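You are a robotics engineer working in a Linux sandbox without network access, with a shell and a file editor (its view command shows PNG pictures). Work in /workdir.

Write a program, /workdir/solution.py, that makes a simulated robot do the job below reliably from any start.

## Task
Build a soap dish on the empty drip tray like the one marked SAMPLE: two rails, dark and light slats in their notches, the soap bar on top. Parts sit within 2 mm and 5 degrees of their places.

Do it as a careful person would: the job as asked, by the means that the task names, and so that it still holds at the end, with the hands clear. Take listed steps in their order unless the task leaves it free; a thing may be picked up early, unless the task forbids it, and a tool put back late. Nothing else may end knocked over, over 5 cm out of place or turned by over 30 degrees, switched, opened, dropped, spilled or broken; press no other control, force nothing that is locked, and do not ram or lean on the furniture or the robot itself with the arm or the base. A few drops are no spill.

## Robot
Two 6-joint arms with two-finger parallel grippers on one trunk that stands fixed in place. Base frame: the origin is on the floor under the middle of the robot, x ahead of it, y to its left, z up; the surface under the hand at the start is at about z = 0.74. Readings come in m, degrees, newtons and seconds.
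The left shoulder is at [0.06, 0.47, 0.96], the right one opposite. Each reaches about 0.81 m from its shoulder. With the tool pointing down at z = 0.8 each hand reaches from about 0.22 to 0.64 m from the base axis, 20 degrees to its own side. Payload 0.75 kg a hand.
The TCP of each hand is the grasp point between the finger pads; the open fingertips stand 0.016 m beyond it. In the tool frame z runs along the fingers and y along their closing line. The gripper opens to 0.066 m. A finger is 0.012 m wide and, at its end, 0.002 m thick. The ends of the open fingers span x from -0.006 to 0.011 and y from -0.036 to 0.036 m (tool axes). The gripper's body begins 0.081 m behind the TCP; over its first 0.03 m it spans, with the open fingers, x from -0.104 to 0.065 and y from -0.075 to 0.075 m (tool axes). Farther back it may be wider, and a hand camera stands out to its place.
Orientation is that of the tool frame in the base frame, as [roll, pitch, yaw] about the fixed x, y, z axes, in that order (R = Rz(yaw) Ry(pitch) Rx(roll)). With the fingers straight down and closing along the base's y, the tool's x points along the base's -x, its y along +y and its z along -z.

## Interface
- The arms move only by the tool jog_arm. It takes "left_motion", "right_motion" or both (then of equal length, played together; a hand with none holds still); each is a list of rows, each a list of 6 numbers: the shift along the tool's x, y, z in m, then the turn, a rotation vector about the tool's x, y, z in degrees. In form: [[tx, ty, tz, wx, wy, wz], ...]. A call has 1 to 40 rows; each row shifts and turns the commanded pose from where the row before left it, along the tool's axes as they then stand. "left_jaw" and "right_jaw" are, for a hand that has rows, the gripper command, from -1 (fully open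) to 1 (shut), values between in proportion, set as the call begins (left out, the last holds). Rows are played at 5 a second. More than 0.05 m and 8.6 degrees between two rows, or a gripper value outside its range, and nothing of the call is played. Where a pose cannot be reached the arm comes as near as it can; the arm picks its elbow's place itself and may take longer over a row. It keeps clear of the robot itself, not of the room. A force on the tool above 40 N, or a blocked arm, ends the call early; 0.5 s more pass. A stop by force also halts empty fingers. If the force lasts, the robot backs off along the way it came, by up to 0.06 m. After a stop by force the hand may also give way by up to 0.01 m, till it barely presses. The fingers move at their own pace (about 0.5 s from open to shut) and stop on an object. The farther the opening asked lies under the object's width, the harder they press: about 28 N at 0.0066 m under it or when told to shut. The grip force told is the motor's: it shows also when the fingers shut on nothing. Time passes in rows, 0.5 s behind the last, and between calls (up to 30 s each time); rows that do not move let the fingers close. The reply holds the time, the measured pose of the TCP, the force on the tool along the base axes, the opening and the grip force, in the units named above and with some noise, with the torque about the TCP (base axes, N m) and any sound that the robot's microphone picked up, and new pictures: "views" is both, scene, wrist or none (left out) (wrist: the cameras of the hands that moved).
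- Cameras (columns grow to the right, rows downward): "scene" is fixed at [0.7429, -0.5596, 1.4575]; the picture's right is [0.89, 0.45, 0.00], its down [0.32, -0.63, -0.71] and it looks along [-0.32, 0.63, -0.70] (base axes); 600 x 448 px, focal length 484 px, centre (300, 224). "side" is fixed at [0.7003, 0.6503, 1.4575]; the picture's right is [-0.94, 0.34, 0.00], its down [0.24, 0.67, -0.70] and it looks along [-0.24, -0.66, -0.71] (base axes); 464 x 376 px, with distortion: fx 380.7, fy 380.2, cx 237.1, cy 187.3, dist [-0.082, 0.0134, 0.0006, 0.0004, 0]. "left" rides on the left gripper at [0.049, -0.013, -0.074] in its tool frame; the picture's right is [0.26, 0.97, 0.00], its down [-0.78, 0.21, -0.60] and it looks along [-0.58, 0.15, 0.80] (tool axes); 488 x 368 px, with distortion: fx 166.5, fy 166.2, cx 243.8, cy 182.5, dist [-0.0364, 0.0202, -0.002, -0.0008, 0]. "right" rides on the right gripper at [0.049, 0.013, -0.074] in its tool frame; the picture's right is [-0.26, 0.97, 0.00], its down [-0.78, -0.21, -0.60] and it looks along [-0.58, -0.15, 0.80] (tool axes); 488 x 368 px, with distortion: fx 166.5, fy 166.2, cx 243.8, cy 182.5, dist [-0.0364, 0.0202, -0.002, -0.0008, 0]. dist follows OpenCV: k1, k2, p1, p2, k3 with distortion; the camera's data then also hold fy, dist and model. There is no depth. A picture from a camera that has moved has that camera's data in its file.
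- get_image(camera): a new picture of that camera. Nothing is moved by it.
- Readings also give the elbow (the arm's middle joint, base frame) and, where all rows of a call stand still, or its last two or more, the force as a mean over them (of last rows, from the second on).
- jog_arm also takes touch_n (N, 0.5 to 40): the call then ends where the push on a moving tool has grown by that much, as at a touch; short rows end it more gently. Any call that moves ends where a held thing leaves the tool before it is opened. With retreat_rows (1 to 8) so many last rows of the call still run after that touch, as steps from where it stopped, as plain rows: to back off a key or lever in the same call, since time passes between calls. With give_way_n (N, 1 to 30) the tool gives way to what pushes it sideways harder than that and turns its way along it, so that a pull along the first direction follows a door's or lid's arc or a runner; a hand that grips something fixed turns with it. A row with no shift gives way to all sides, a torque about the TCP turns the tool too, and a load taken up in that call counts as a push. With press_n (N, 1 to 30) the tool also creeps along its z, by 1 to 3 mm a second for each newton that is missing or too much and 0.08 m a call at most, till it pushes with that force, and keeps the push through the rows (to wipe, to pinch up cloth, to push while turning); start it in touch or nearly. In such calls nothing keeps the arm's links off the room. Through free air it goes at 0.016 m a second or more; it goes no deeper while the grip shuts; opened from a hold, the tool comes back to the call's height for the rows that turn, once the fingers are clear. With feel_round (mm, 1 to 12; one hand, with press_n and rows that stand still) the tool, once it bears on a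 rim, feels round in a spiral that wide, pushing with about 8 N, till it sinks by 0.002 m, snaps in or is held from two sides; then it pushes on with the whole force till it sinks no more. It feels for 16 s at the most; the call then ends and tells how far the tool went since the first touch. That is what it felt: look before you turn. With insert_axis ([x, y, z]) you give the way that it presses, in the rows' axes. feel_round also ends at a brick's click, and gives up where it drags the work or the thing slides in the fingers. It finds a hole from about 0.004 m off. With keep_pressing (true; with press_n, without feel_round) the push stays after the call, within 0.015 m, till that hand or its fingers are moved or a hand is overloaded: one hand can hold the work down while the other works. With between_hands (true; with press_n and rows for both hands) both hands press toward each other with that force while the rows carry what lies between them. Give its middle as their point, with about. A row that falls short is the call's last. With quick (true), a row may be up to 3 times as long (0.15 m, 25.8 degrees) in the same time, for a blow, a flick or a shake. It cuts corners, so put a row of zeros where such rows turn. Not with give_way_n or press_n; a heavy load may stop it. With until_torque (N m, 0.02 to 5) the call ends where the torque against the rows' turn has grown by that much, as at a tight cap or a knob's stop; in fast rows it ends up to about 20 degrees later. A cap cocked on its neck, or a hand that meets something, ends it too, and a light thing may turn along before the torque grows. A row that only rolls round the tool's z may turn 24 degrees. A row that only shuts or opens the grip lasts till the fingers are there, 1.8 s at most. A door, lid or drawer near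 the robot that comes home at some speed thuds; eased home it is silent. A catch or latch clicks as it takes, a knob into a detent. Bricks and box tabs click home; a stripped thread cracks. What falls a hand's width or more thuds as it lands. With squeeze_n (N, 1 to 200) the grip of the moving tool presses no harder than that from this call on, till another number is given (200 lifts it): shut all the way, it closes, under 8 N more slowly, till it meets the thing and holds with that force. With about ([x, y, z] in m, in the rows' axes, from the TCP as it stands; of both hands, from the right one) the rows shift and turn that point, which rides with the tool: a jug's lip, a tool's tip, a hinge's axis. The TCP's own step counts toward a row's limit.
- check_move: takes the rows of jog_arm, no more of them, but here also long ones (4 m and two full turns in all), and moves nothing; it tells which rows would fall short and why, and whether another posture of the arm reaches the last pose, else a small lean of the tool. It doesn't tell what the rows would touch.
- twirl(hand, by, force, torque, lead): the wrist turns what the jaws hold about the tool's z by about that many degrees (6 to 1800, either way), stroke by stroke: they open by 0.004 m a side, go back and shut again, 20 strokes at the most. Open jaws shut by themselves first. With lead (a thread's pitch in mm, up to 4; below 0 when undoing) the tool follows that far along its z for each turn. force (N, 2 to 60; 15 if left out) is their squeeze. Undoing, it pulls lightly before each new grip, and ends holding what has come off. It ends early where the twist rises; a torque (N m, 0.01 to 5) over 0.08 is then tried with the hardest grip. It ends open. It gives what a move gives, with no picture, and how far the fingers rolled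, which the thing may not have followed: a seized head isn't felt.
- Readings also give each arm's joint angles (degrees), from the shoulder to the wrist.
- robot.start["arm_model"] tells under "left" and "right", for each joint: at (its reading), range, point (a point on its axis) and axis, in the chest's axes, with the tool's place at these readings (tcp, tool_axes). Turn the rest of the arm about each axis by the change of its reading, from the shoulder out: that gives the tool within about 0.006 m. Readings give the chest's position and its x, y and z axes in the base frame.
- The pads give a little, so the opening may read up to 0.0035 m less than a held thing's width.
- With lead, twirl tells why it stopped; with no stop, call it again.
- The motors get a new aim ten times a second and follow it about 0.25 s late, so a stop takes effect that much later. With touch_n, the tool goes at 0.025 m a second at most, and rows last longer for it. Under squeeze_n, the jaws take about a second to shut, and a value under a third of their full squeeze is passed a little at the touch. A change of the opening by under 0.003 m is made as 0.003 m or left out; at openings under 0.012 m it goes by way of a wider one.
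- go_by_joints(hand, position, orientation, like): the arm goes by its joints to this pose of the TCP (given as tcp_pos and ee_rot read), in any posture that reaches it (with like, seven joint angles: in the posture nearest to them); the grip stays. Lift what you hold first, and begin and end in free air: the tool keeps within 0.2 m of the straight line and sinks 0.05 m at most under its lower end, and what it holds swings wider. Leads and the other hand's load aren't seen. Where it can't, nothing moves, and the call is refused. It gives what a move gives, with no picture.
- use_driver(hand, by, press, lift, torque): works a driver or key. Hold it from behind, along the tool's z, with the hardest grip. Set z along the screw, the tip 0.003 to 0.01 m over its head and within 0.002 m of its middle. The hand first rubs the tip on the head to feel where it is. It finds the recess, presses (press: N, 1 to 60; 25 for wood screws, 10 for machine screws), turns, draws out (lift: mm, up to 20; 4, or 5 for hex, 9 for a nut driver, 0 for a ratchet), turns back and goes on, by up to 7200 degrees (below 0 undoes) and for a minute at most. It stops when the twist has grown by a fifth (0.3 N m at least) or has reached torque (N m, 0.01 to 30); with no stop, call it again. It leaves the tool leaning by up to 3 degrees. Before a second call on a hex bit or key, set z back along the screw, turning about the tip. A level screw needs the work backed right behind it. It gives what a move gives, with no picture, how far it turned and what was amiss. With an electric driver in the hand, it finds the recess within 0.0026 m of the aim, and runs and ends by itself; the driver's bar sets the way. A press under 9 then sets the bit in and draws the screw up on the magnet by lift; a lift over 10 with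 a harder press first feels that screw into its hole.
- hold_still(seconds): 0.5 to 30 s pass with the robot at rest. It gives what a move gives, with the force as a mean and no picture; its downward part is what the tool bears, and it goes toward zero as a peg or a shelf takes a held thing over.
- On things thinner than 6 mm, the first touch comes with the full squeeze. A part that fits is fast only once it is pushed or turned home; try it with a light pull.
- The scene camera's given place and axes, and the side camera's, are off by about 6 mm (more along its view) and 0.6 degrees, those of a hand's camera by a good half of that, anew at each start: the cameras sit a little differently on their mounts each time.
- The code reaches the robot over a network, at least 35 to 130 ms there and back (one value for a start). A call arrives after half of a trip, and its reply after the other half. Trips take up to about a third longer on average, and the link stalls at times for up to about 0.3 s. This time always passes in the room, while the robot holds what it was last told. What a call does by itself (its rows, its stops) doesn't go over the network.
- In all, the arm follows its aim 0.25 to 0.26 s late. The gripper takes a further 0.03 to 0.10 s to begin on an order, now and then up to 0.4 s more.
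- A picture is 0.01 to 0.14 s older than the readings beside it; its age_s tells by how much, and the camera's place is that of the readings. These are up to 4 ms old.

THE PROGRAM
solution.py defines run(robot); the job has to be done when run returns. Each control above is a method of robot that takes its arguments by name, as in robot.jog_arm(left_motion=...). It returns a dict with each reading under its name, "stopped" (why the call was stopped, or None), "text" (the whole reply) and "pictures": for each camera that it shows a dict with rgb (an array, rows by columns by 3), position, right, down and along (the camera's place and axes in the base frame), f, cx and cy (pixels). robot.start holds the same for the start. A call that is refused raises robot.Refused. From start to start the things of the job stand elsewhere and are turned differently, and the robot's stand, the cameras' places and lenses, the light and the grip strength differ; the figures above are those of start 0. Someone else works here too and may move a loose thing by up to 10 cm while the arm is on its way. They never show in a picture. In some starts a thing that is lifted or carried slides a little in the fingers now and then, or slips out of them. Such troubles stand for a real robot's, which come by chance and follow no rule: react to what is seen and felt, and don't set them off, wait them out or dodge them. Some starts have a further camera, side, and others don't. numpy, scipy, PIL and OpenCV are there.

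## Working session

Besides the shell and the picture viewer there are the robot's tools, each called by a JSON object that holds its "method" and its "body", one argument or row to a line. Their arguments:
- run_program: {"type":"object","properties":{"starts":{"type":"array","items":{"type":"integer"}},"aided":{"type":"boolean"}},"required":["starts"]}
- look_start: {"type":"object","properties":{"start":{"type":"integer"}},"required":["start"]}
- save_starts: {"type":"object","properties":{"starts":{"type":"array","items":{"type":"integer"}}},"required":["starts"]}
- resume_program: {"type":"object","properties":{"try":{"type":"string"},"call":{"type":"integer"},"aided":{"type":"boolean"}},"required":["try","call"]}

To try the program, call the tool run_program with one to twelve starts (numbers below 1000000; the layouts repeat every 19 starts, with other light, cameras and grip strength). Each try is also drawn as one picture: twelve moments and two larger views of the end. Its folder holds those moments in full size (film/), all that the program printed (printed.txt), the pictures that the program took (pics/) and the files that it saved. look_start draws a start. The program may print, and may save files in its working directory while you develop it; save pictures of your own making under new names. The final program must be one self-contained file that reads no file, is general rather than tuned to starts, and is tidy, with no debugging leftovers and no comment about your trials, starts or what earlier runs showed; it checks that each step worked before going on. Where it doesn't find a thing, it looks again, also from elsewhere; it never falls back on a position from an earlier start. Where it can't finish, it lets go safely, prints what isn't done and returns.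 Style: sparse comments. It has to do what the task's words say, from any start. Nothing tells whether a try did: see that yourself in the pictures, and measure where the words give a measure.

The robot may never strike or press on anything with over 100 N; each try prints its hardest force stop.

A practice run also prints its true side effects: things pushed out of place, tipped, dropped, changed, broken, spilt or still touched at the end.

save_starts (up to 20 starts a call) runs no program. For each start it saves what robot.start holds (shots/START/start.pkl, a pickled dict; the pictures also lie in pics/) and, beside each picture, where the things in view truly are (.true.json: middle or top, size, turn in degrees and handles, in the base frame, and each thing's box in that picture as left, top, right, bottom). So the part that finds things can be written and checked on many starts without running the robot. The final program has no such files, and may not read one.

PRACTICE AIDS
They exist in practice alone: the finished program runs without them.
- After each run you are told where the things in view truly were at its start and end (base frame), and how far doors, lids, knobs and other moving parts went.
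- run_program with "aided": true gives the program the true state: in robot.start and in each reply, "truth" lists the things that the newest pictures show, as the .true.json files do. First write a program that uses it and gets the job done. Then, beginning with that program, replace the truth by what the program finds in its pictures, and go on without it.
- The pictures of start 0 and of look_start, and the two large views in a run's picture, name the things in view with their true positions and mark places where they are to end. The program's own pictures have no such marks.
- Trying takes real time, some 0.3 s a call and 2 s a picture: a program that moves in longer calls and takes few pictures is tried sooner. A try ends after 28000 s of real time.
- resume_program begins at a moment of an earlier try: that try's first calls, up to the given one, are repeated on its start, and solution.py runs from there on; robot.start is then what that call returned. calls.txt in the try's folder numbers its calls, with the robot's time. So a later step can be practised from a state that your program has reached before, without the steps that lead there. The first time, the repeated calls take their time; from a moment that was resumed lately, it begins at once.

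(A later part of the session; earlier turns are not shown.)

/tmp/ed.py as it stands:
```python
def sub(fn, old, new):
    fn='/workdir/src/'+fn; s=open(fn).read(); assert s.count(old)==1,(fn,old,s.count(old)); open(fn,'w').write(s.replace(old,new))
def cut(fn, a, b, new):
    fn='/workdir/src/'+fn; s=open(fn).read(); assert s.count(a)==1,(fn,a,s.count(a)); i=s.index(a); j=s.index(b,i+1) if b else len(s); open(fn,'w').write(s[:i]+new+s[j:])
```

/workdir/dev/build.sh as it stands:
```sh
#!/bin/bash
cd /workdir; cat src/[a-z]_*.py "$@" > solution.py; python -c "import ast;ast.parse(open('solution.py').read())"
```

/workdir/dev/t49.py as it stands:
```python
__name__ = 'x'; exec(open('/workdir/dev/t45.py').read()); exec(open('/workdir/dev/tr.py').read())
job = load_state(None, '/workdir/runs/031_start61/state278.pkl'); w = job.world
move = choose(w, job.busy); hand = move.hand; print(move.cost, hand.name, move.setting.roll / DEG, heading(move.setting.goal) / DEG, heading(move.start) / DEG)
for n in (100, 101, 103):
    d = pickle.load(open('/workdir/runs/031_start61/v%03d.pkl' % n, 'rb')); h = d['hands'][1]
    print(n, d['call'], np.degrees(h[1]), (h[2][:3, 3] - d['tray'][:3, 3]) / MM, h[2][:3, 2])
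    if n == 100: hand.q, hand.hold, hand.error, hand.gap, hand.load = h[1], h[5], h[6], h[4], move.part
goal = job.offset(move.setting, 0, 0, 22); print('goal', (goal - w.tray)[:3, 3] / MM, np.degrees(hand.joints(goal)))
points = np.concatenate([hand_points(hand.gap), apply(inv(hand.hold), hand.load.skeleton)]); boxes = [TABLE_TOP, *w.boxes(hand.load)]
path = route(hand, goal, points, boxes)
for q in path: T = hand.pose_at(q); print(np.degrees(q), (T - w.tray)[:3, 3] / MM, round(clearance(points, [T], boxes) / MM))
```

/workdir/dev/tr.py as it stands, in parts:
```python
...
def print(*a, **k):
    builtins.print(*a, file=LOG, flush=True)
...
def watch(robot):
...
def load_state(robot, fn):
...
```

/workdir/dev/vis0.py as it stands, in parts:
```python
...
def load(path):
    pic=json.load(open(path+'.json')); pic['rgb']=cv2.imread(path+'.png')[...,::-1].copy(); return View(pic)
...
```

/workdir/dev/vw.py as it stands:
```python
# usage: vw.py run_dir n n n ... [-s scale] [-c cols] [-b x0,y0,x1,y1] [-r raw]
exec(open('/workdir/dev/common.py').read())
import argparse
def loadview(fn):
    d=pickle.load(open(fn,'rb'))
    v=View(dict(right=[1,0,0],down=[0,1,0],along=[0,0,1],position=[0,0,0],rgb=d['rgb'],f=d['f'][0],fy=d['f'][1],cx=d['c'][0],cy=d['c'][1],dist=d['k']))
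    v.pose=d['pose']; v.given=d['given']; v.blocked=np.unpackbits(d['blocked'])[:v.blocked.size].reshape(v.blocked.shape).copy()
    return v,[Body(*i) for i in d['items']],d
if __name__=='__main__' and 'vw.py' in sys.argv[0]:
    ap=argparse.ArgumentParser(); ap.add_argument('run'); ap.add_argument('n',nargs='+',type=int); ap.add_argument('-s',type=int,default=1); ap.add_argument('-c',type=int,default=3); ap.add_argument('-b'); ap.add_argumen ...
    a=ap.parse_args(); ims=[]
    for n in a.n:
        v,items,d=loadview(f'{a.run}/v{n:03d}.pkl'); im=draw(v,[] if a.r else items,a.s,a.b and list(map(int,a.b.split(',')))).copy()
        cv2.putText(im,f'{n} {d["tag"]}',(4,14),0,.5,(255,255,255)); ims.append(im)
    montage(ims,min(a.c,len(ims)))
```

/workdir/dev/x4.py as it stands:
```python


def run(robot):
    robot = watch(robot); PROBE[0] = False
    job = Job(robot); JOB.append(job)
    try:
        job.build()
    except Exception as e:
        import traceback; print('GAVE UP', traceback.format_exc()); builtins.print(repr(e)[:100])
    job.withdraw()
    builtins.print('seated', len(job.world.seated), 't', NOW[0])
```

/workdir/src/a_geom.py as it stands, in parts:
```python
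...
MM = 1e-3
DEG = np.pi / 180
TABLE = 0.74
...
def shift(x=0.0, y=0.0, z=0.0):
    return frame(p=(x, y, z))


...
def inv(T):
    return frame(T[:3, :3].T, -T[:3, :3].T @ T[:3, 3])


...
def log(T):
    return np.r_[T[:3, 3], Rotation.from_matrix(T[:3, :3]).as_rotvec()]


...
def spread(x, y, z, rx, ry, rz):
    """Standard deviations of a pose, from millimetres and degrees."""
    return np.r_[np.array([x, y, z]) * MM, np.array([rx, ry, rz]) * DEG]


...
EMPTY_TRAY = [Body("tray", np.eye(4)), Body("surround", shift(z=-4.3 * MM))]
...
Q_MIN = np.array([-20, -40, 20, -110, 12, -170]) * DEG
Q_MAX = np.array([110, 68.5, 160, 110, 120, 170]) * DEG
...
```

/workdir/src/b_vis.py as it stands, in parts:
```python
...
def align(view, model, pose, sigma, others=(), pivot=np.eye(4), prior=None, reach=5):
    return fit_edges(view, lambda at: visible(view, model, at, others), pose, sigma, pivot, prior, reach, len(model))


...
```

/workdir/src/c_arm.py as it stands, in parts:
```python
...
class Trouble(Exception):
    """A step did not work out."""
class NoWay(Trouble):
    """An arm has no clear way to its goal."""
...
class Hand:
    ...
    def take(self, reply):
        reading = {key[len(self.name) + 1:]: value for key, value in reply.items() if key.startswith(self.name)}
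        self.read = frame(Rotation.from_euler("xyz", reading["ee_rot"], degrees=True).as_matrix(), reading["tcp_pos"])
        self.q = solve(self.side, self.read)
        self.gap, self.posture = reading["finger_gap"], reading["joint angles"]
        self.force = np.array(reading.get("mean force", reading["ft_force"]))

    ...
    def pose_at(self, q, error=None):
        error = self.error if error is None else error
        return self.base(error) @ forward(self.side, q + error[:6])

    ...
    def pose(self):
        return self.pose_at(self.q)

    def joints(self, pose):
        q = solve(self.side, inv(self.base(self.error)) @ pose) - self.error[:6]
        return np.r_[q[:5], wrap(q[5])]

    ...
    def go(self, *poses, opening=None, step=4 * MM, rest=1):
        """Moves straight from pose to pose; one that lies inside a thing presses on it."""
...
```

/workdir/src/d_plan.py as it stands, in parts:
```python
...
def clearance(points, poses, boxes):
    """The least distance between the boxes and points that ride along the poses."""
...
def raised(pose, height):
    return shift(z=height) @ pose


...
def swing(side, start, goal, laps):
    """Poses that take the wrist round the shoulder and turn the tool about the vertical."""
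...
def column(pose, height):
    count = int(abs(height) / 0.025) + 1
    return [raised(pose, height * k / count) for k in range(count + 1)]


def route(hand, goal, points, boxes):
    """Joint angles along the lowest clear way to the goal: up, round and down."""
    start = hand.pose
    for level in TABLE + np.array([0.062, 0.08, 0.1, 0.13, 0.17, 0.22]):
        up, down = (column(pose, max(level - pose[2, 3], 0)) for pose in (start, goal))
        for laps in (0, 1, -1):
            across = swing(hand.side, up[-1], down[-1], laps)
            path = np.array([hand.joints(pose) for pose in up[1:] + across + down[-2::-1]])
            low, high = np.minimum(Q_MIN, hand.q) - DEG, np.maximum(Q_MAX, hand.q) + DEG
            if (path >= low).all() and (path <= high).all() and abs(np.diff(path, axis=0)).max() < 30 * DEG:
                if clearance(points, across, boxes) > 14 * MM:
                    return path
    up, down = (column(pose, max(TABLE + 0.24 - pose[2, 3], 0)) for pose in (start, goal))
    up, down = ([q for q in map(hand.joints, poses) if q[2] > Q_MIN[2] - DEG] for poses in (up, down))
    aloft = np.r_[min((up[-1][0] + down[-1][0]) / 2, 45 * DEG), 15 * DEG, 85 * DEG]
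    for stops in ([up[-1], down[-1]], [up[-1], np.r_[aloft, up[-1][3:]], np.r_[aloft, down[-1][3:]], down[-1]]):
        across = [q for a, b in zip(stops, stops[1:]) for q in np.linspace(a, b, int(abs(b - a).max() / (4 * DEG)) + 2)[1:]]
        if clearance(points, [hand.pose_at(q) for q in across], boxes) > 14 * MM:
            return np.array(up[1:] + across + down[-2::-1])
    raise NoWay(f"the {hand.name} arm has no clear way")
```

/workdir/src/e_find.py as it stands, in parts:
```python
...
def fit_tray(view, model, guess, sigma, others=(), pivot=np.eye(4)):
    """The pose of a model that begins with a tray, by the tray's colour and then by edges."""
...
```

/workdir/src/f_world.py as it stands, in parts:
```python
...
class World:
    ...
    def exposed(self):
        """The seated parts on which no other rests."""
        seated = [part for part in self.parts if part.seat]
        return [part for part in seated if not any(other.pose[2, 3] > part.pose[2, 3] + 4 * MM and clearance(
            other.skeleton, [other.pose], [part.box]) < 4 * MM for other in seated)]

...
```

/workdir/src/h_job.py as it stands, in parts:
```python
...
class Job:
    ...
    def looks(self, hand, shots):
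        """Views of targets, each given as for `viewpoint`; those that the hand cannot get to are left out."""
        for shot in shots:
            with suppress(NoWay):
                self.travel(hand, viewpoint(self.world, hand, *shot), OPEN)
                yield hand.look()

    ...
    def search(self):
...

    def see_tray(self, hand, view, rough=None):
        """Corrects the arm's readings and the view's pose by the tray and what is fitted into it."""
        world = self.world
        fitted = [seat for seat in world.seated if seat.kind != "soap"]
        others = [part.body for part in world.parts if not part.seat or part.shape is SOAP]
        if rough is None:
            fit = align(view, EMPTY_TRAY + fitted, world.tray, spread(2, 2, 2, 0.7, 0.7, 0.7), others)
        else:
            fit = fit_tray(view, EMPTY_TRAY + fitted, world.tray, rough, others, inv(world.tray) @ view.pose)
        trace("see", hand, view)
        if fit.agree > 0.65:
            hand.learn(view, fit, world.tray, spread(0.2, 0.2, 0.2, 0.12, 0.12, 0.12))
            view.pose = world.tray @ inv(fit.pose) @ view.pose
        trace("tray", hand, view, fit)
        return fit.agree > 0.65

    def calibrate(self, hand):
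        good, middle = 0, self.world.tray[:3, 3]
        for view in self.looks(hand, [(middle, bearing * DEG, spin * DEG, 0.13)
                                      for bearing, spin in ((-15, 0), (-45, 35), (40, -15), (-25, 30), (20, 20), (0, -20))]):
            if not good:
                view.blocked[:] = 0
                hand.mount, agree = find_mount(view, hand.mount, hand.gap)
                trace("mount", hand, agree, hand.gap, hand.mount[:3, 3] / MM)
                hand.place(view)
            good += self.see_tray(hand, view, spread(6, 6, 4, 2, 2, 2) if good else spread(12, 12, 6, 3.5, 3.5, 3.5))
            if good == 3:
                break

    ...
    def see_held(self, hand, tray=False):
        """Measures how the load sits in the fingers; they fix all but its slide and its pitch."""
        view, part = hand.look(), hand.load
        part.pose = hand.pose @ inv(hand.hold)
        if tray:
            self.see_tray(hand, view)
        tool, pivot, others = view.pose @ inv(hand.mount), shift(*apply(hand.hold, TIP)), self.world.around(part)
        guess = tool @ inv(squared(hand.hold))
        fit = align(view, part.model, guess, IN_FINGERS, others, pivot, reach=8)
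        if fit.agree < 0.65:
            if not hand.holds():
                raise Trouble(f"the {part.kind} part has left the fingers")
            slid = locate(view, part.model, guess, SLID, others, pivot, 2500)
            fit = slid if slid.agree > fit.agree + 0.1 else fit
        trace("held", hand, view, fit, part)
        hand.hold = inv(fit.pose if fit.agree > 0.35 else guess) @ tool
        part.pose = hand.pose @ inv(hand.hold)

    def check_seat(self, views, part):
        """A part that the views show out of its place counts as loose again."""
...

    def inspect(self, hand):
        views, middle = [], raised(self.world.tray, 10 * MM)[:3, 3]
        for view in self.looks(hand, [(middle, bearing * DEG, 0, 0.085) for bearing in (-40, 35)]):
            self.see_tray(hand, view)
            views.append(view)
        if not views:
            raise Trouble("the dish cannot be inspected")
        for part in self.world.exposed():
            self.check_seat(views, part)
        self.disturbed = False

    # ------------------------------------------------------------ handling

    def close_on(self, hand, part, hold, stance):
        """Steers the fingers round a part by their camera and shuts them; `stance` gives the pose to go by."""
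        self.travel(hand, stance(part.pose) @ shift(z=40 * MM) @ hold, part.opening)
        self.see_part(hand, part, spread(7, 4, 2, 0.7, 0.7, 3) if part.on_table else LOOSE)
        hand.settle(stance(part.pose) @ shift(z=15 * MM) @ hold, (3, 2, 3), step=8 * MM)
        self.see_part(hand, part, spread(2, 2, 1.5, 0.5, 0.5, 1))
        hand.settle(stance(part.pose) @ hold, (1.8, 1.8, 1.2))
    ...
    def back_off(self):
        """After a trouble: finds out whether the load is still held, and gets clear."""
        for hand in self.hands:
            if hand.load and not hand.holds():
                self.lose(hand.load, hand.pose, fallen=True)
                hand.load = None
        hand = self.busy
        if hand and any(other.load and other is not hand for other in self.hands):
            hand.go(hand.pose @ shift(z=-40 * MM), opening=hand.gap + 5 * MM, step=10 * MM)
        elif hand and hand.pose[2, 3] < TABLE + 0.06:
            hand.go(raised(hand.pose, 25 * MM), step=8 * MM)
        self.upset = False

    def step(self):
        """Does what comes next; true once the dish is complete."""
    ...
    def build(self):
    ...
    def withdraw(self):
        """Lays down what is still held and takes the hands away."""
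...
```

```bash
cd /workdir; for s in 32 58; do grep -a -B12 -A3 "UNSEATED" runs/031_start$s/log.txt | grep -av "^  tray" | cut -c1-170; echo; done; for s in 59 63; do grep -a -B6 -A3 "has slid" runs/031_start$s/log.txt | grep -av "^  tray" | cut -c1-170; echo; done
```

```text
  held dark agree 0.81 change [ 0.   0.6 -1.1  0.4 -0.7  0. ] tip [ 2.9  0.4 -0.1] lean 35.0 v040 TRUE [ 0.  3. 50.] -180.0 tilt 10 d [-0.5  0.3 -0.4] -0.6
  held dark agree 0.80 change [-0.1 -0.8  0.   0.3 -0.1  0. ] tip [ 2.8  0.3 -0.2] lean 34.9 v042 TRUE [ 1.  2. 36.] -179.0 tilt 10 d [-0.8  0.2 -1.1] -1.2
  step [-0.4  3.3  6.4] F [-13.1 -12.7   2.6] 
  step [ 0.4 -0.8  3.6] F [-15.4 -15.3   3.2] 
  step [ 1.9 -0.3  2.5] F [-18.3 -16.2   4.7] 
  step [-1.5 -0.6  0.4] F [18.2 17.3 -5.5] 
  step [-0.4 -0.7  0.8] F [14.1 15.7 -4.4] 
  seat dark agree 0.36 [-0.1  0.  -1.6 -0.2  0.  -0. ] v045 TRUE [ 0. -1. 21.] 180.0 tilt 26 d [-0.1  1.  -3.6] -0.0
  seat dark agree 0.78 [ 0.4 -0.6  1.7 25.   0.2  0.1] v046 TRUE [ 0. -1. 21.] 180.0 tilt 26 d [ 0.4  0.4 -0.3] 0.1
UNSEATED dark
MOVE 121 t319 dark [ 0 -1] r c0.8 a2 l38 p-10 SEAT [0 0] r10.0
  held dark agree 0.89 change [-0.9  0.7  0.4  0.5 -0.   0.2] tip [ 3.  16.3 39.8] lean 39.1 v048 TRUE [ 0. -1. 21.] 180.0 tilt 26 d [-0.5  0.8  0.4] 0.3

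  step [-0.6  0.5  5.7] F [-12.4 -14.4   2.4] 
  step [1.4 1.1 3.7] F [-13.7 -13.7   5. ] 
  step [-1.5  2.2  4.3] F [14.8 15.2 -5.6] 
  step [-0.1 -0.2  2.2] F [-12.6 -14.2   3.7] 
  step [1.3 0.1 2.9] F [-3.4 -3.2  3.3] 
  step [2.5 1.  2.8] F [-17.  -15.6   6.8] 
  step [-1.5 -0.5  1.8] F [15.6 17.2 -6.2] 
  step [-1.5 -0.1  1.7] F [-12.5 -13.3   3.8] 
  seat dark agree 0.46 [ 0.3 -0.1 -1.4 -0.   0.2  0. ] v045 TRUE [-1.  0. 21.] 0.0 tilt 26 d [ 1.3 -0.1 -3.4] 0.0
  seat dark agree 0.91 [-0.8 -0.3  2.2 25.3  0.2  0. ] v046 TRUE [-1.  0. 21.] 0.0 tilt 26 d [ 0.2 -0.3  0.2] 0.1
UNSEATED dark
MOVE 121 t324 dark [-1  0] r c0.2 a2 l38 p-5 SEAT [0 0] r10.0
  held dark agree 0.86 change [-0.   0.2  0.5  0.7  0.1  0.2] tip [ 3.  20.3 41.9] lean 40.0 v048 TRUE [-1.  0. 21.] 0.0 tilt 26 d [ 0.2 -0.4  0.7] 0.3

  held dark agree 0.85 change [-0.1 -0.4  0.1 -0.   0.  -0.1] tip [ 2.4 -0.2 17.3] lean 38.2 v037 TRUE [-240.   55.    1.] -80.0 tilt 0 d [-0.3  0.4  0.1] 0.1
  down miss [-0.1 -0.5  1.1] F [ 0.8 -1.1 -5.4] gap 27.0
  shut miss [0.1 0.6 2.3] F [ 1.9  1.2 -0.9] gap 9.9
  held dark agree 0.87 change [ 0.5 -0.4  0.6 -0.1 -0.5  0.1] tip [2.  0.2 3.7] lean 37.6 v038 TRUE [-238.   56.   33.] -80.0 tilt 0 d [-1.  -0.3 -0. ] 0.3
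  held dark agree 0.89 change [ 0.5 -0.4 -3.4  0.2  2.6  0.3] tip [1.4 0.4 7.3] lean 40.3 v040 TRUE [ 1.  2. 45.] -180.0 tilt 10 d [ 0.9 -0.4  0.4] 0.8
TROUBLE the dark part has slid in the fingers
  stage [-102.  -74.] 120
  held dark agree 0.86 change [-0.1  0.  -0.5 -0.1 -0.6 -0.1] tip [1.6 0.2 7.7] lean 39.7 v041 TRUE [-99. -75.  27.] -60.0 tilt 2 d [-0.9  0.4  0.2] 0.0
MOVE 115 t295 dark [-101  -73] r c0.0 a2 l38 p0 SEAT [0 0] r10.0

MOVE 36 t127 rail [-237 -170] l c0.2 a-11 l38 p-5 SEAT [-27   0] r10.0
  held rail agree 0.77 change [ 3.7  0.3 -0.4 -0.   0.   0.2] tip [-14.1  -1.6  42.6] lean 38.2 v016 TRUE [-240. -169.    2.] 62.0 tilt 0 d [ 0.1 -3.1 -0.4] -0.1
  held rail agree 0.81 change [-0.7  0.1  0.4 -0.2 -0.  -0.1] tip [-9.   1.7 17.1] lean 38.0 v017 TRUE [-240. -169.    2.] 62.0 tilt 0 d [ 0.5 -2.8  0.5] -0.2
  down miss [-0.3  0.  -0.7] F [-0.1 -1.5 -3.5] gap 25.9
  shut miss [ 0.1 -0.5  1.5] F [-3.5  3.5 -0.9] gap 9.2
  held rail agree 0.83 change [ 0.3  0.3  6.1  5.2 -1.  -0.2] tip [-10.4  -0.3  -0.6] lean 37.0 v018 TRUE [-240. -169.   33.] 62.0 tilt 6 d [ 1.7 -3.3  3.8] -0.3
TROUBLE the rail part has slid in the fingers
  stage [-266. -165.] -120
  held rail agree 0.81 change [ 0.   0.   0.  -0.2  0.   0.1] tip [-10.4  -0.2  -1. ] lean 37.0 v019 TRUE [-266. -162.   28.] 60.0 tilt 1 d [ 1.7 -4.1  3.3] -0.0
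MOVE 58 t173 rail [-265 -167] l c0.0 a-11 l38 p0 SEAT [-27   0] r10.0
```

```bash
cd /workdir; python dev/vw.py runs/031_start63 17 18 -s 3 -c 2 -b 130,20,340,300; grep -a "^  held" runs/031_start*/log.txt | python3 -c "
import sys,re,numpy as np
R={}
for l in sys.stdin:
    m=re.search(r'(start\d+).*held (\w+) agree ([\d.]+).*tip \[(.*?)\].*(v\d+) TRUE.*d \[(.*?)\]',l)
    if m and abs(float(m[4].split()[2]))<9: R.setdefault(m[2],[]).append((float(m[6].split()[2]),m[1],m[5]))
for k,v in R.items():
    z=np.array([x[0] for x in v]); print(k,len(z),z.mean().round(2),z.std().round(2),[x for x in v if abs(x[0])>2.2 and x[1]!='start61'])
"
```

```text
rail 72 0.26 0.85 [(3.8, 'start63', 'v018'), (3.3, 'start63', 'v019')]
dark 111 -0.16 0.85 [(-2.4, 'start32', 'v097')]
light 74 -0.4 0.91 [(-2.3, 'start58', 'v063'), (-2.4, 'start58', 'v072'), (2.7, 'start59', 'v060'), (2.6, 'start59', 'v062')]
soap 65 -0.57 1.12 []
```

View /workdir/dev/z.png

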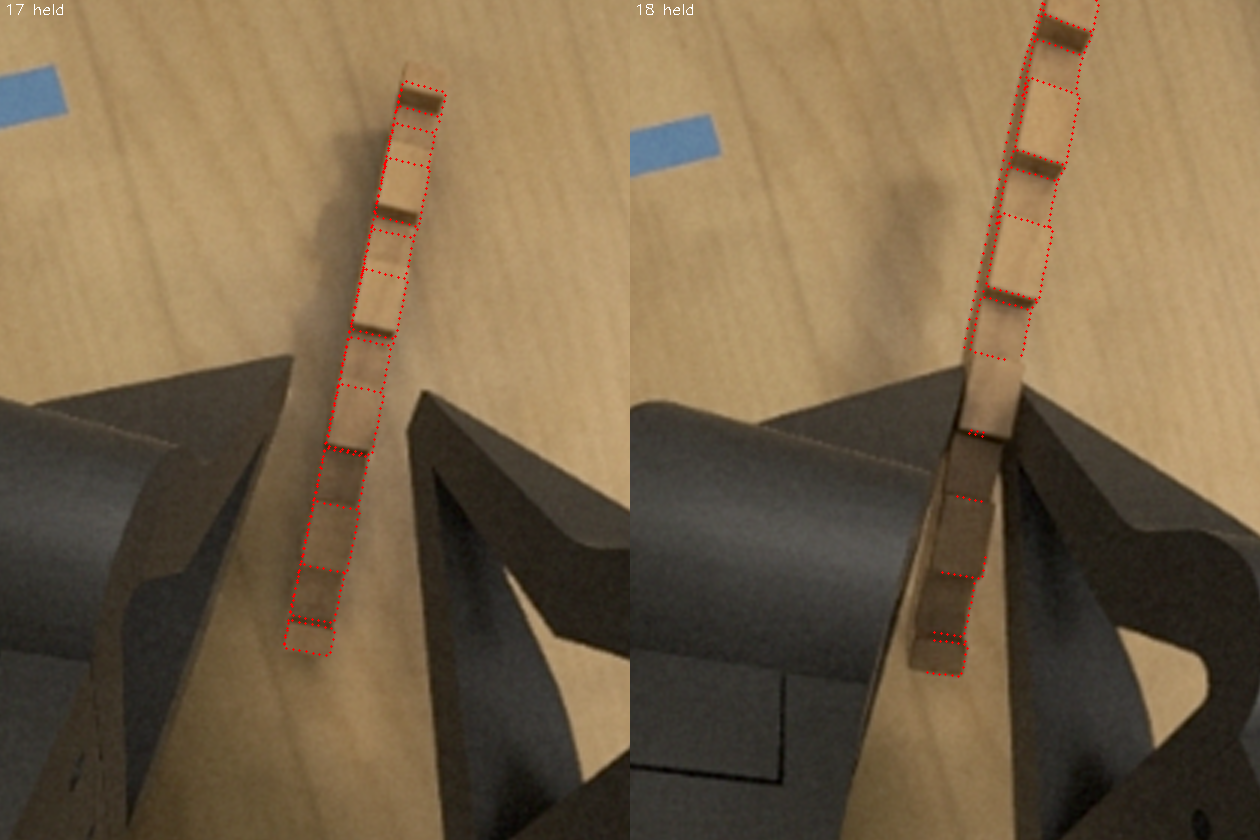

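```bash
cd /workdir; cat > dev/t50.py <<'EOF'
import sys,re,glob,numpy as np
R={}
for f in sorted(glob.glob('/workdir/runs/%s_start*/log.txt'%sys.argv[1])):
    L=open(f,errors='ignore').read().split('\n')
    for i,l in enumerate(L):
        if l.startswith('  shut') and L[i+1].startswith('  held'):
            m=re.search(r'held (\w+) agree ([\d.]+) change \[(.*?)\] tip \[(.*?)\].*(v\d+)',L[i+1])
            R.setdefault(m[1],[]).append((float(m[3].split()[2]),float(m[4].split()[2]),f.split('/')[3][4:],m[5]))
for k,v in R.items():
    z=np.array([x[0] for x in v]); t=np.array([x[1] for x in v]); print(k,len(z),'change z',z.mean().round(2),z.std().round(2),'tip z',t.mean().round(2),t.std().round(2),[x for x in v if abs(x[0])>1.8])
EOF
python dev/t50.py 031; python dev/t50.py 025
```

```text
rail 26 change z 0.43 1.33 tip z 3.59 1.15 [(6.1, -0.6, 'start63', 'v018')]
dark 39 change z 0.29 0.69 tip z 1.71 1.19 []
light 26 change z 0.14 0.7 tip z 1.85 0.76 []
soap 14 change z 0.14 0.34 tip z -1.06 1.14 []
rail 29 change z 0.32 0.97 tip z 3.4 1.54 [(2.1, 3.1, 'start11', 'v022'), (2.1, 1.5, 'start11', 'v039'), (2.3, 6.5, 'start11', 'v049'), (2.6, 4.4, 'start9', 'v032')]
light 27 change z 0.04 0.81 tip z 1.51 1.58 []
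dark 35 change z 0.3 0.68 tip z 2.04 1.01 [(1.9, 0.3, 'start33', 'v315')]
soap 15 change z 0.35 0.51 tip z -0.29 2.17 []
```

```bash
cd /workdir; cat > /tmp/e3.py <<'EOF'
exec(open('/tmp/ed.py').read())
cut('d_plan.py', 'def route(', None, '''def route(hand, goal, points, boxes):
    """Joint angles along the lowest clear way to the goal: up, round and down, with pauses for the arm to catch up."""
    start, low, high = hand.pose, np.minimum(Q_MIN, hand.q) - DEG, np.maximum(Q_MAX, hand.q) + DEG

    def joined(up, across, down):
        return np.array(up[1:] + up[-1:] * 2 * (up[0] != up[-1]).any() + across + down[-1:] * (down[0] != down[-1]).any() + down[::-1])

    for margin in (28 * MM, 16 * MM):
        for level, laps in product(TABLE + np.array([0.062, 0.08, 0.1, 0.13, 0.17, 0.22]), (0, 1, -1)):
            up, down = (column(pose, max(level - pose[2, 3], 0)) for pose in (start, goal))
            across = swing(hand.side, up[-1], down[-1], laps)
            path = joined(*([hand.joints(pose) for pose in poses] for poses in (up, across, down)))
            if (path >= low).all() and (path <= high).all() and abs(np.diff(path, axis=0)).max() < 30 * DEG:
                if clearance(points, across, boxes) > margin:
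                    return path
        up, down = (column(pose, max(TABLE + 0.24 - pose[2, 3], 0)) for pose in (start, goal))
        up, down = ([q for q in map(hand.joints, poses) if q[2] > Q_MIN[2] - DEG] for poses in (up, down))
        aloft = np.r_[min((up[-1][0] + down[-1][0]) / 2, 45 * DEG), 15 * DEG, 85 * DEG]
        for stops in ([up[-1], down[-1]], [up[-1], np.r_[aloft, up[-1][3:]], np.r_[aloft, down[-1][3:]], down[-1]]):
            across = [q for a, b in zip(stops, stops[1:]) for q in np.linspace(a, b, int(abs(b - a).max() / (4 * DEG)) + 2)[1:]]
            if clearance(points, [hand.pose_at(q) for q in across], boxes) > margin:
                return joined(up, across, down)
    raise NoWay(f"the {hand.name} arm has no clear way")
''')
sub('h_job.py', '''        if tray:
            self.see_tray(hand, view)
''', '''        if tray and not self.see_tray(hand, view) and self.world.setbacks < 3:
            self.disturbed = True
            raise Trouble("the dish is not as it was left")
''')
sub('h_job.py', '''        if rough is None:
            fit = align(view, EMPTY_TRAY + fitted, world.tray, spread(2, 2, 2, 0.7, 0.7, 0.7), others)
        else:
            fit = fit_tray(view, EMPTY_TRAY + fitted, world.tray, rough, others, inv(world.tray) @ view.pose)
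''', '''        fit = None if afar else align(view, EMPTY_TRAY + fitted, world.tray, spread(2, 2, 2, 0.7, 0.7, 0.7), others)
        if not fit or fit.agree < 0.65:
            rough = spread(6, 6, 4, 2, 2, 2) * max(afar, 1)
            fit = fit_tray(view, EMPTY_TRAY + fitted, world.tray, rough, others, inv(world.tray) @ view.pose)
''')
sub('h_job.py', 'def see_tray(self, hand, view, rough=None):', 'def see_tray(self, hand, view, afar=0):')
sub('h_job.py', 'good += self.see_tray(hand, view, spread(6, 6, 4, 2, 2, 2) if good else spread(12, 12, 6, 3.5, 3.5, 3.5))', 'good += self.see_tray(hand, view, 1 if good else 1.8)')
cut('h_job.py', '    def inspect(', '    # ------------------------------------------------------------ handling', '''    def inspect(self, hand):
        """Checks the parts on top, and those under them too if the dish as a whole looks wrong."""
        views, sound, middle = [], False, raised(self.world.tray, 10 * MM)[:3, 3]
        for view in self.looks(hand, [(middle, bearing * DEG, 0, 0.085) for bearing in (-40, 35)]):
            sound |= self.see_tray(hand, view)
            views.append(view)
        if not views:
            raise Trouble("the dish cannot be inspected")
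        for _ in range(1 if sound else 3):
            for part in self.world.exposed():
                self.check_seat(views, part)
        self.disturbed = False

''')
cut('h_job.py', '''        hand = self.busy
        if hand and any(''', '        self.upset = False\n\n    def step', '''        hand = self.busy
        with suppress(Trouble):
            if hand and any(other.load and other is not hand for other in self.hands):
                hand.go(hand.pose @ shift(z=-40 * MM), opening=hand.gap + 5 * MM, step=10 * MM)
            elif hand and (hand.adrift or hand.pose[2, 3] < TABLE + 0.06):
                hand.go(raised(hand.pose, 25 * MM), step=8 * MM)
''')
EOF
python /tmp/e3.py; sed -i 's/^job = load_state(None/job = load_state(None/' dev/t49.py; python dev/t49.py | tail -16; cat dev/pt.py
```

```text
0.5094395102393193 right -10.6 89.85299872352478 59.99999999999999
100 287 [ 55.   64.2  46.2   5.   29.1 166.1] [-125.3  126.1   35. ] [ 0.3  0.6 -0.8]
101 289 [38.1 63.7 39.6 37.7 52.1 96.5] [-50.3  37.3  79.7] [ 0.1  0.7 -0.7]
103 293 [32.8 65.5 38.2 35.2 51.2 98.2] [ -1.7 -13.3  63.4] [ 0.1  0.7 -0.7]
goal [ -1.5 -13.3  75.8] [32.5 64.5 38.4 36.4 52.1 97.5]
# planner test: pt.py seed moved starts...
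exec(open('/workdir/dev/plan_test.py').read().split("if 'plan_test'")[0])
cv2.setNumThreads(1)
def make(s,rng,moved):
    r=Fake(); r.start=pickle.load(open(f'/workdir/shots/{s}/start.pkl','rb')); job=Job(r); JOB[:]=[job]; w=job.world
    L=truth_of(s); tr=[x for x in L if x['name']=='drip tray'][0]; w.tray=frame(rot('z',-90*DEG),tr['centre'])
    w.sample=find_sample(View(r.start['pictures']['scene'])); w.tones=[[v]*6 for v in (-.6,.2,-.6,.2,-.6)]
    w.bottles=[Sighting(1,'bottle',on_table(*(w.tray[:2,3]+np.array(o)*MM),0,.05)) for o in ((-140,-335),(-50,-315),(45,-345))]
    w.parts=[Part(2,kind_name(x['name']),frame(rot('z',x['yaw']*DEG),x['centre'])) for x in L if kind_name(x['name'])]
    for h in job.hands: h.error[6:8]=rng.normal(size=2)*5*MM*(moved>0)
    for k in rng.permutation(len(w.parts))[:moved]:
        p=w.parts[k]
        for _ in range(100):
            a=rng.uniform(0,7); d=rng.uniform(.05,.1); P=shift(d*np.cos(a),d*np.sin(a))@p.pose@turn('z',rng.uniform(-.5,.5))
            o=(P-w.tray)[:2,3]
            if clearance(cloud(p.shape.corners/MM,8),[P],w.boxes(p))>15*MM and -.32<o[0]<.15 and -.28<o[1]<.3: p.pose=P; break
    return job
if 'pt.py' in sys.argv[0]:
  seed,moved=int(sys.argv[1]),int(sys.argv[2])
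  for s in map(int,sys.argv[3:]) if len(sys.argv)>3 else range(19):
    job=make(s,np.random.default_rng(seed*100+s),moved); w=job.world; t0=time.time(); out=[]; busy=None
    try:
        while w.open_seats() and len(out)<25:
            m=choose(w,busy); busy=m.hand; tip=apply(m.hold,TIP); pr=abs(np.arcsin(m.hold[2,1])/DEG); st=m.setting
            out.append(m.part.kind[0]+('' if st else '>%d/%d'%(round(tip[0]/MM),round(np.arcsin(m.hold[0,2])/DEG)))+('' if pr<12 else 'p%d'%pr)+('' if not st or abs(st.roll)<15*DEG else 'r%d'%abs(st.roll/DEG)))
            m.part.face(m.start); m.part.moves+=1
            if st: m.part.pose,m.part.seat=st.goal,st.seat
            else: m.part.pose=resting_place(w,all_settings(w,m.part.kind),m.hand,m.part,squared(m.hold))[1]
    except Trouble as e: out.append('TROUBLE %s %s'%(e,[(((p.pose-w.tray)[:2,3]/MM).round().tolist(),round(heading(p.pose)/DEG)) for p in w.loose if p.kind in [x.kind for x in w.open_seats()]]))
    print(s,'%.0fs'%(time.time()-t0),*out,flush=True)Traceback (most recent call last):
  File "/workdir/dev/t49.py", line 10, in <module>
    path = route(hand, goal, points, boxes)
  File "/workdir/src/d_plan.py", line 119, in route
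    path = joined(*([hand.joints(pose) for pose in poses] for poses in (up, across, down)))
  File "/workdir/src/d_plan.py", line 113, in joined
    return np.array(up[1:] + up[-1:] * 2 * (up[0] != up[-1]).any() + across + down[-1:] * (down[0] != down[-1]).any() + down[::-1])
                             ~~~~~~~~~~~~^~~~~~~~~~~~~~~~~~~~~~~~~
TypeError: can't multiply sequence by non-int of type 'numpy.bool'
```

```bash
cd /workdir; cat > /tmp/e4.py <<'EOF'
exec(open('/tmp/ed.py').read())
sub('d_plan.py', "up[1:] + up[-1:] * 2 * (up[0] != up[-1]).any() + across + down[-1:] * (down[0] != down[-1]).any() + down[::-1]", "up[1:] + up[-1:] * 2 + across + down[-1:] + down[::-1]")
EOF
python /tmp/e4.py; python dev/t49.py | tail -17; cat > dev/x11.py <<'EOF'


def run(robot):
    robot = watch(robot)
    job = load_state(robot, '/workdir/runs/031_start61/state278.pkl'); w = job.world
    d = pickle.load(open('/workdir/runs/031_start61/v102.pkl', 'rb')); h = d['hands'][1]; hand = job.hands[1]
    hand.take(robot.start); hand.aim, hand.adrift = hand.read, True
    hand.hold, hand.error, hand.load = h[5], h[6], next(p for p in w.parts if p.kind == 'soap'); job.busy = hand
    job.upset = job.disturbed = True; w.setbacks = 1
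    try:
        job.build()
    except Exception as e:
        import traceback; print('GAVE UP', traceback.format_exc()); builtins.print(repr(e)[:100])
    job.withdraw()
    builtins.print('seated', len(job.world.seated), 't', NOW[0])
EOF
dev/build.sh dev/tr.py dev/x11.py
```

```text
103 293 [32.8 65.5 38.2 35.2 51.2 98.2] [ -1.7 -13.3  63.4] [ 0.1  0.7 -0.7]
goal [ -1.5 -13.3  75.8] [32.5 64.5 38.4 36.4 52.1 97.5]
[ 55.   62.2  46.5   4.6  30.8 166.5] [-125.3  126.1   54. ] 40
[ 55.   60.3  46.5   4.2  32.7 167. ] [-125.3  126.1   73. ] 59
[ 55.   58.7  46.1   3.8  34.7 167.4] [-125.3  126.1   92. ] 78
[ 55.   58.7  46.1   3.8  34.7 167.4] [-125.3  126.1   92. ] 78
[ 55.   58.7  46.1   3.8  34.7 167.4] [-125.3  126.1   92. ] 78
[ 51.8  59.3  45.   10.2  36.  155.6] [-103.6  110.8   91.7] 66
[ 48.5  59.9  43.9  16.   37.9 144.5] [-83.   93.9  91.5] 50
[ 45.3  60.5  42.8  21.2  40.3 134. ] [-63.8  75.4  91.4] 45
[ 42.1  61.1  41.6  25.7  43.1 124.3] [-45.9  55.3  91.4] 42
[ 38.9  61.8  40.4  29.6  46.2 115.2] [-29.5  33.8  91.5] 40
[ 35.7  62.4  39.3  32.8  49.7 106.8] [-14.6  10.9  91.7] 39
[32.5 63.1 38.  35.5 53.5 98.9] [ -1.5 -13.3  92. ] 38
[32.5 63.1 38.  35.5 53.5 98.9] [ -1.5 -13.3  92. ] 38
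[32.5 63.1 38.  35.5 53.5 98.9] [ -1.5 -13.3  92. ] 38
[32.5 64.5 38.4 36.4 52.1 97.5] [ -1.5 -13.3  75.8] 22
```

{"method": "resume_program", "body": {
  "try": "031_start61",
  "call": 289,
  "aided": true
}}

```text
start 61: the program ran to its end; ended at 943 s after 44 calls; force stops 0; side effects: none; picture: runs/033_start61/film.png
truly, at the start (base frame, m): notched rail middle [0.534, -0.178, 0.75], turned 17.0 degrees; notched rail middle [0.49, -0.002, 0.75], turned 92.0 degrees; dark slat middle [0.355, 0.06, 0.749], turned -10.0 degrees; light slat middle [0.428, 0.159, 0.749], turned -88.0 degrees; dark slat middle [0.351, 0.228, 0.749], turned 45.0 degrees; light slat middle [0.517, 0.216, 0.749], turned 20.0 degrees; dark slat middle [0.314, -0.117, 0.749], turned 66.0 degrees; spearmint soap bar middle [0.516, 0.136, 0.752], turned 143.0 degrees; rosemary scent bottle middle [0.448, -0.355, 0.788], turned -87.0 degrees; spearmint scent bottle middle [0.538, -0.335, 0.788], turned -86.0 degrees; drip tray middle [0.588, -0.02, 0.748], turned -90.0 degrees
truly, at the end (base frame, m): notched rail middle [0.649, 0.017, 0.769], turned 60.0 degrees; notched rail middle [0.673, -0.037, 0.754], turned 47.0 degrees; dark slat middle [0.677, -0.075, 0.764], turned -78.0 degrees; light slat middle [0.693, 0.004, 0.771], turned -51.0 degrees; dark slat middle [0.703, 0.011, 0.772], turned -49.0 degrees; light slat middle [0.666, -0.03, 0.77], turned 133.0 degrees; dark slat middle [0.7, -0.023, 0.763], turned 132.0 degrees; spearmint soap bar middle [0.475, 0.091, 0.752], turned -120.0 degrees; rosemary scent bottle middle [0.448, -0.355, 0.788], turned -87.0 degrees; spearmint scent bottle middle [0.538, -0.335, 0.788], turned -86.0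 degrees; eucalyptus scent bottle middle [0.633, -0.365, 0.788], turned -96.0 degrees
Trouble('a rail and a dark and a light part cannot be found')
seated 0 t 943.4
```

```bash
cd /workdir; dev/build.sh dev/tr.py dev/x4.py; rm -rf runs/00[2-9]_* runs/01[0-9]_*/v*.pkl
```

```text
(no output)
```

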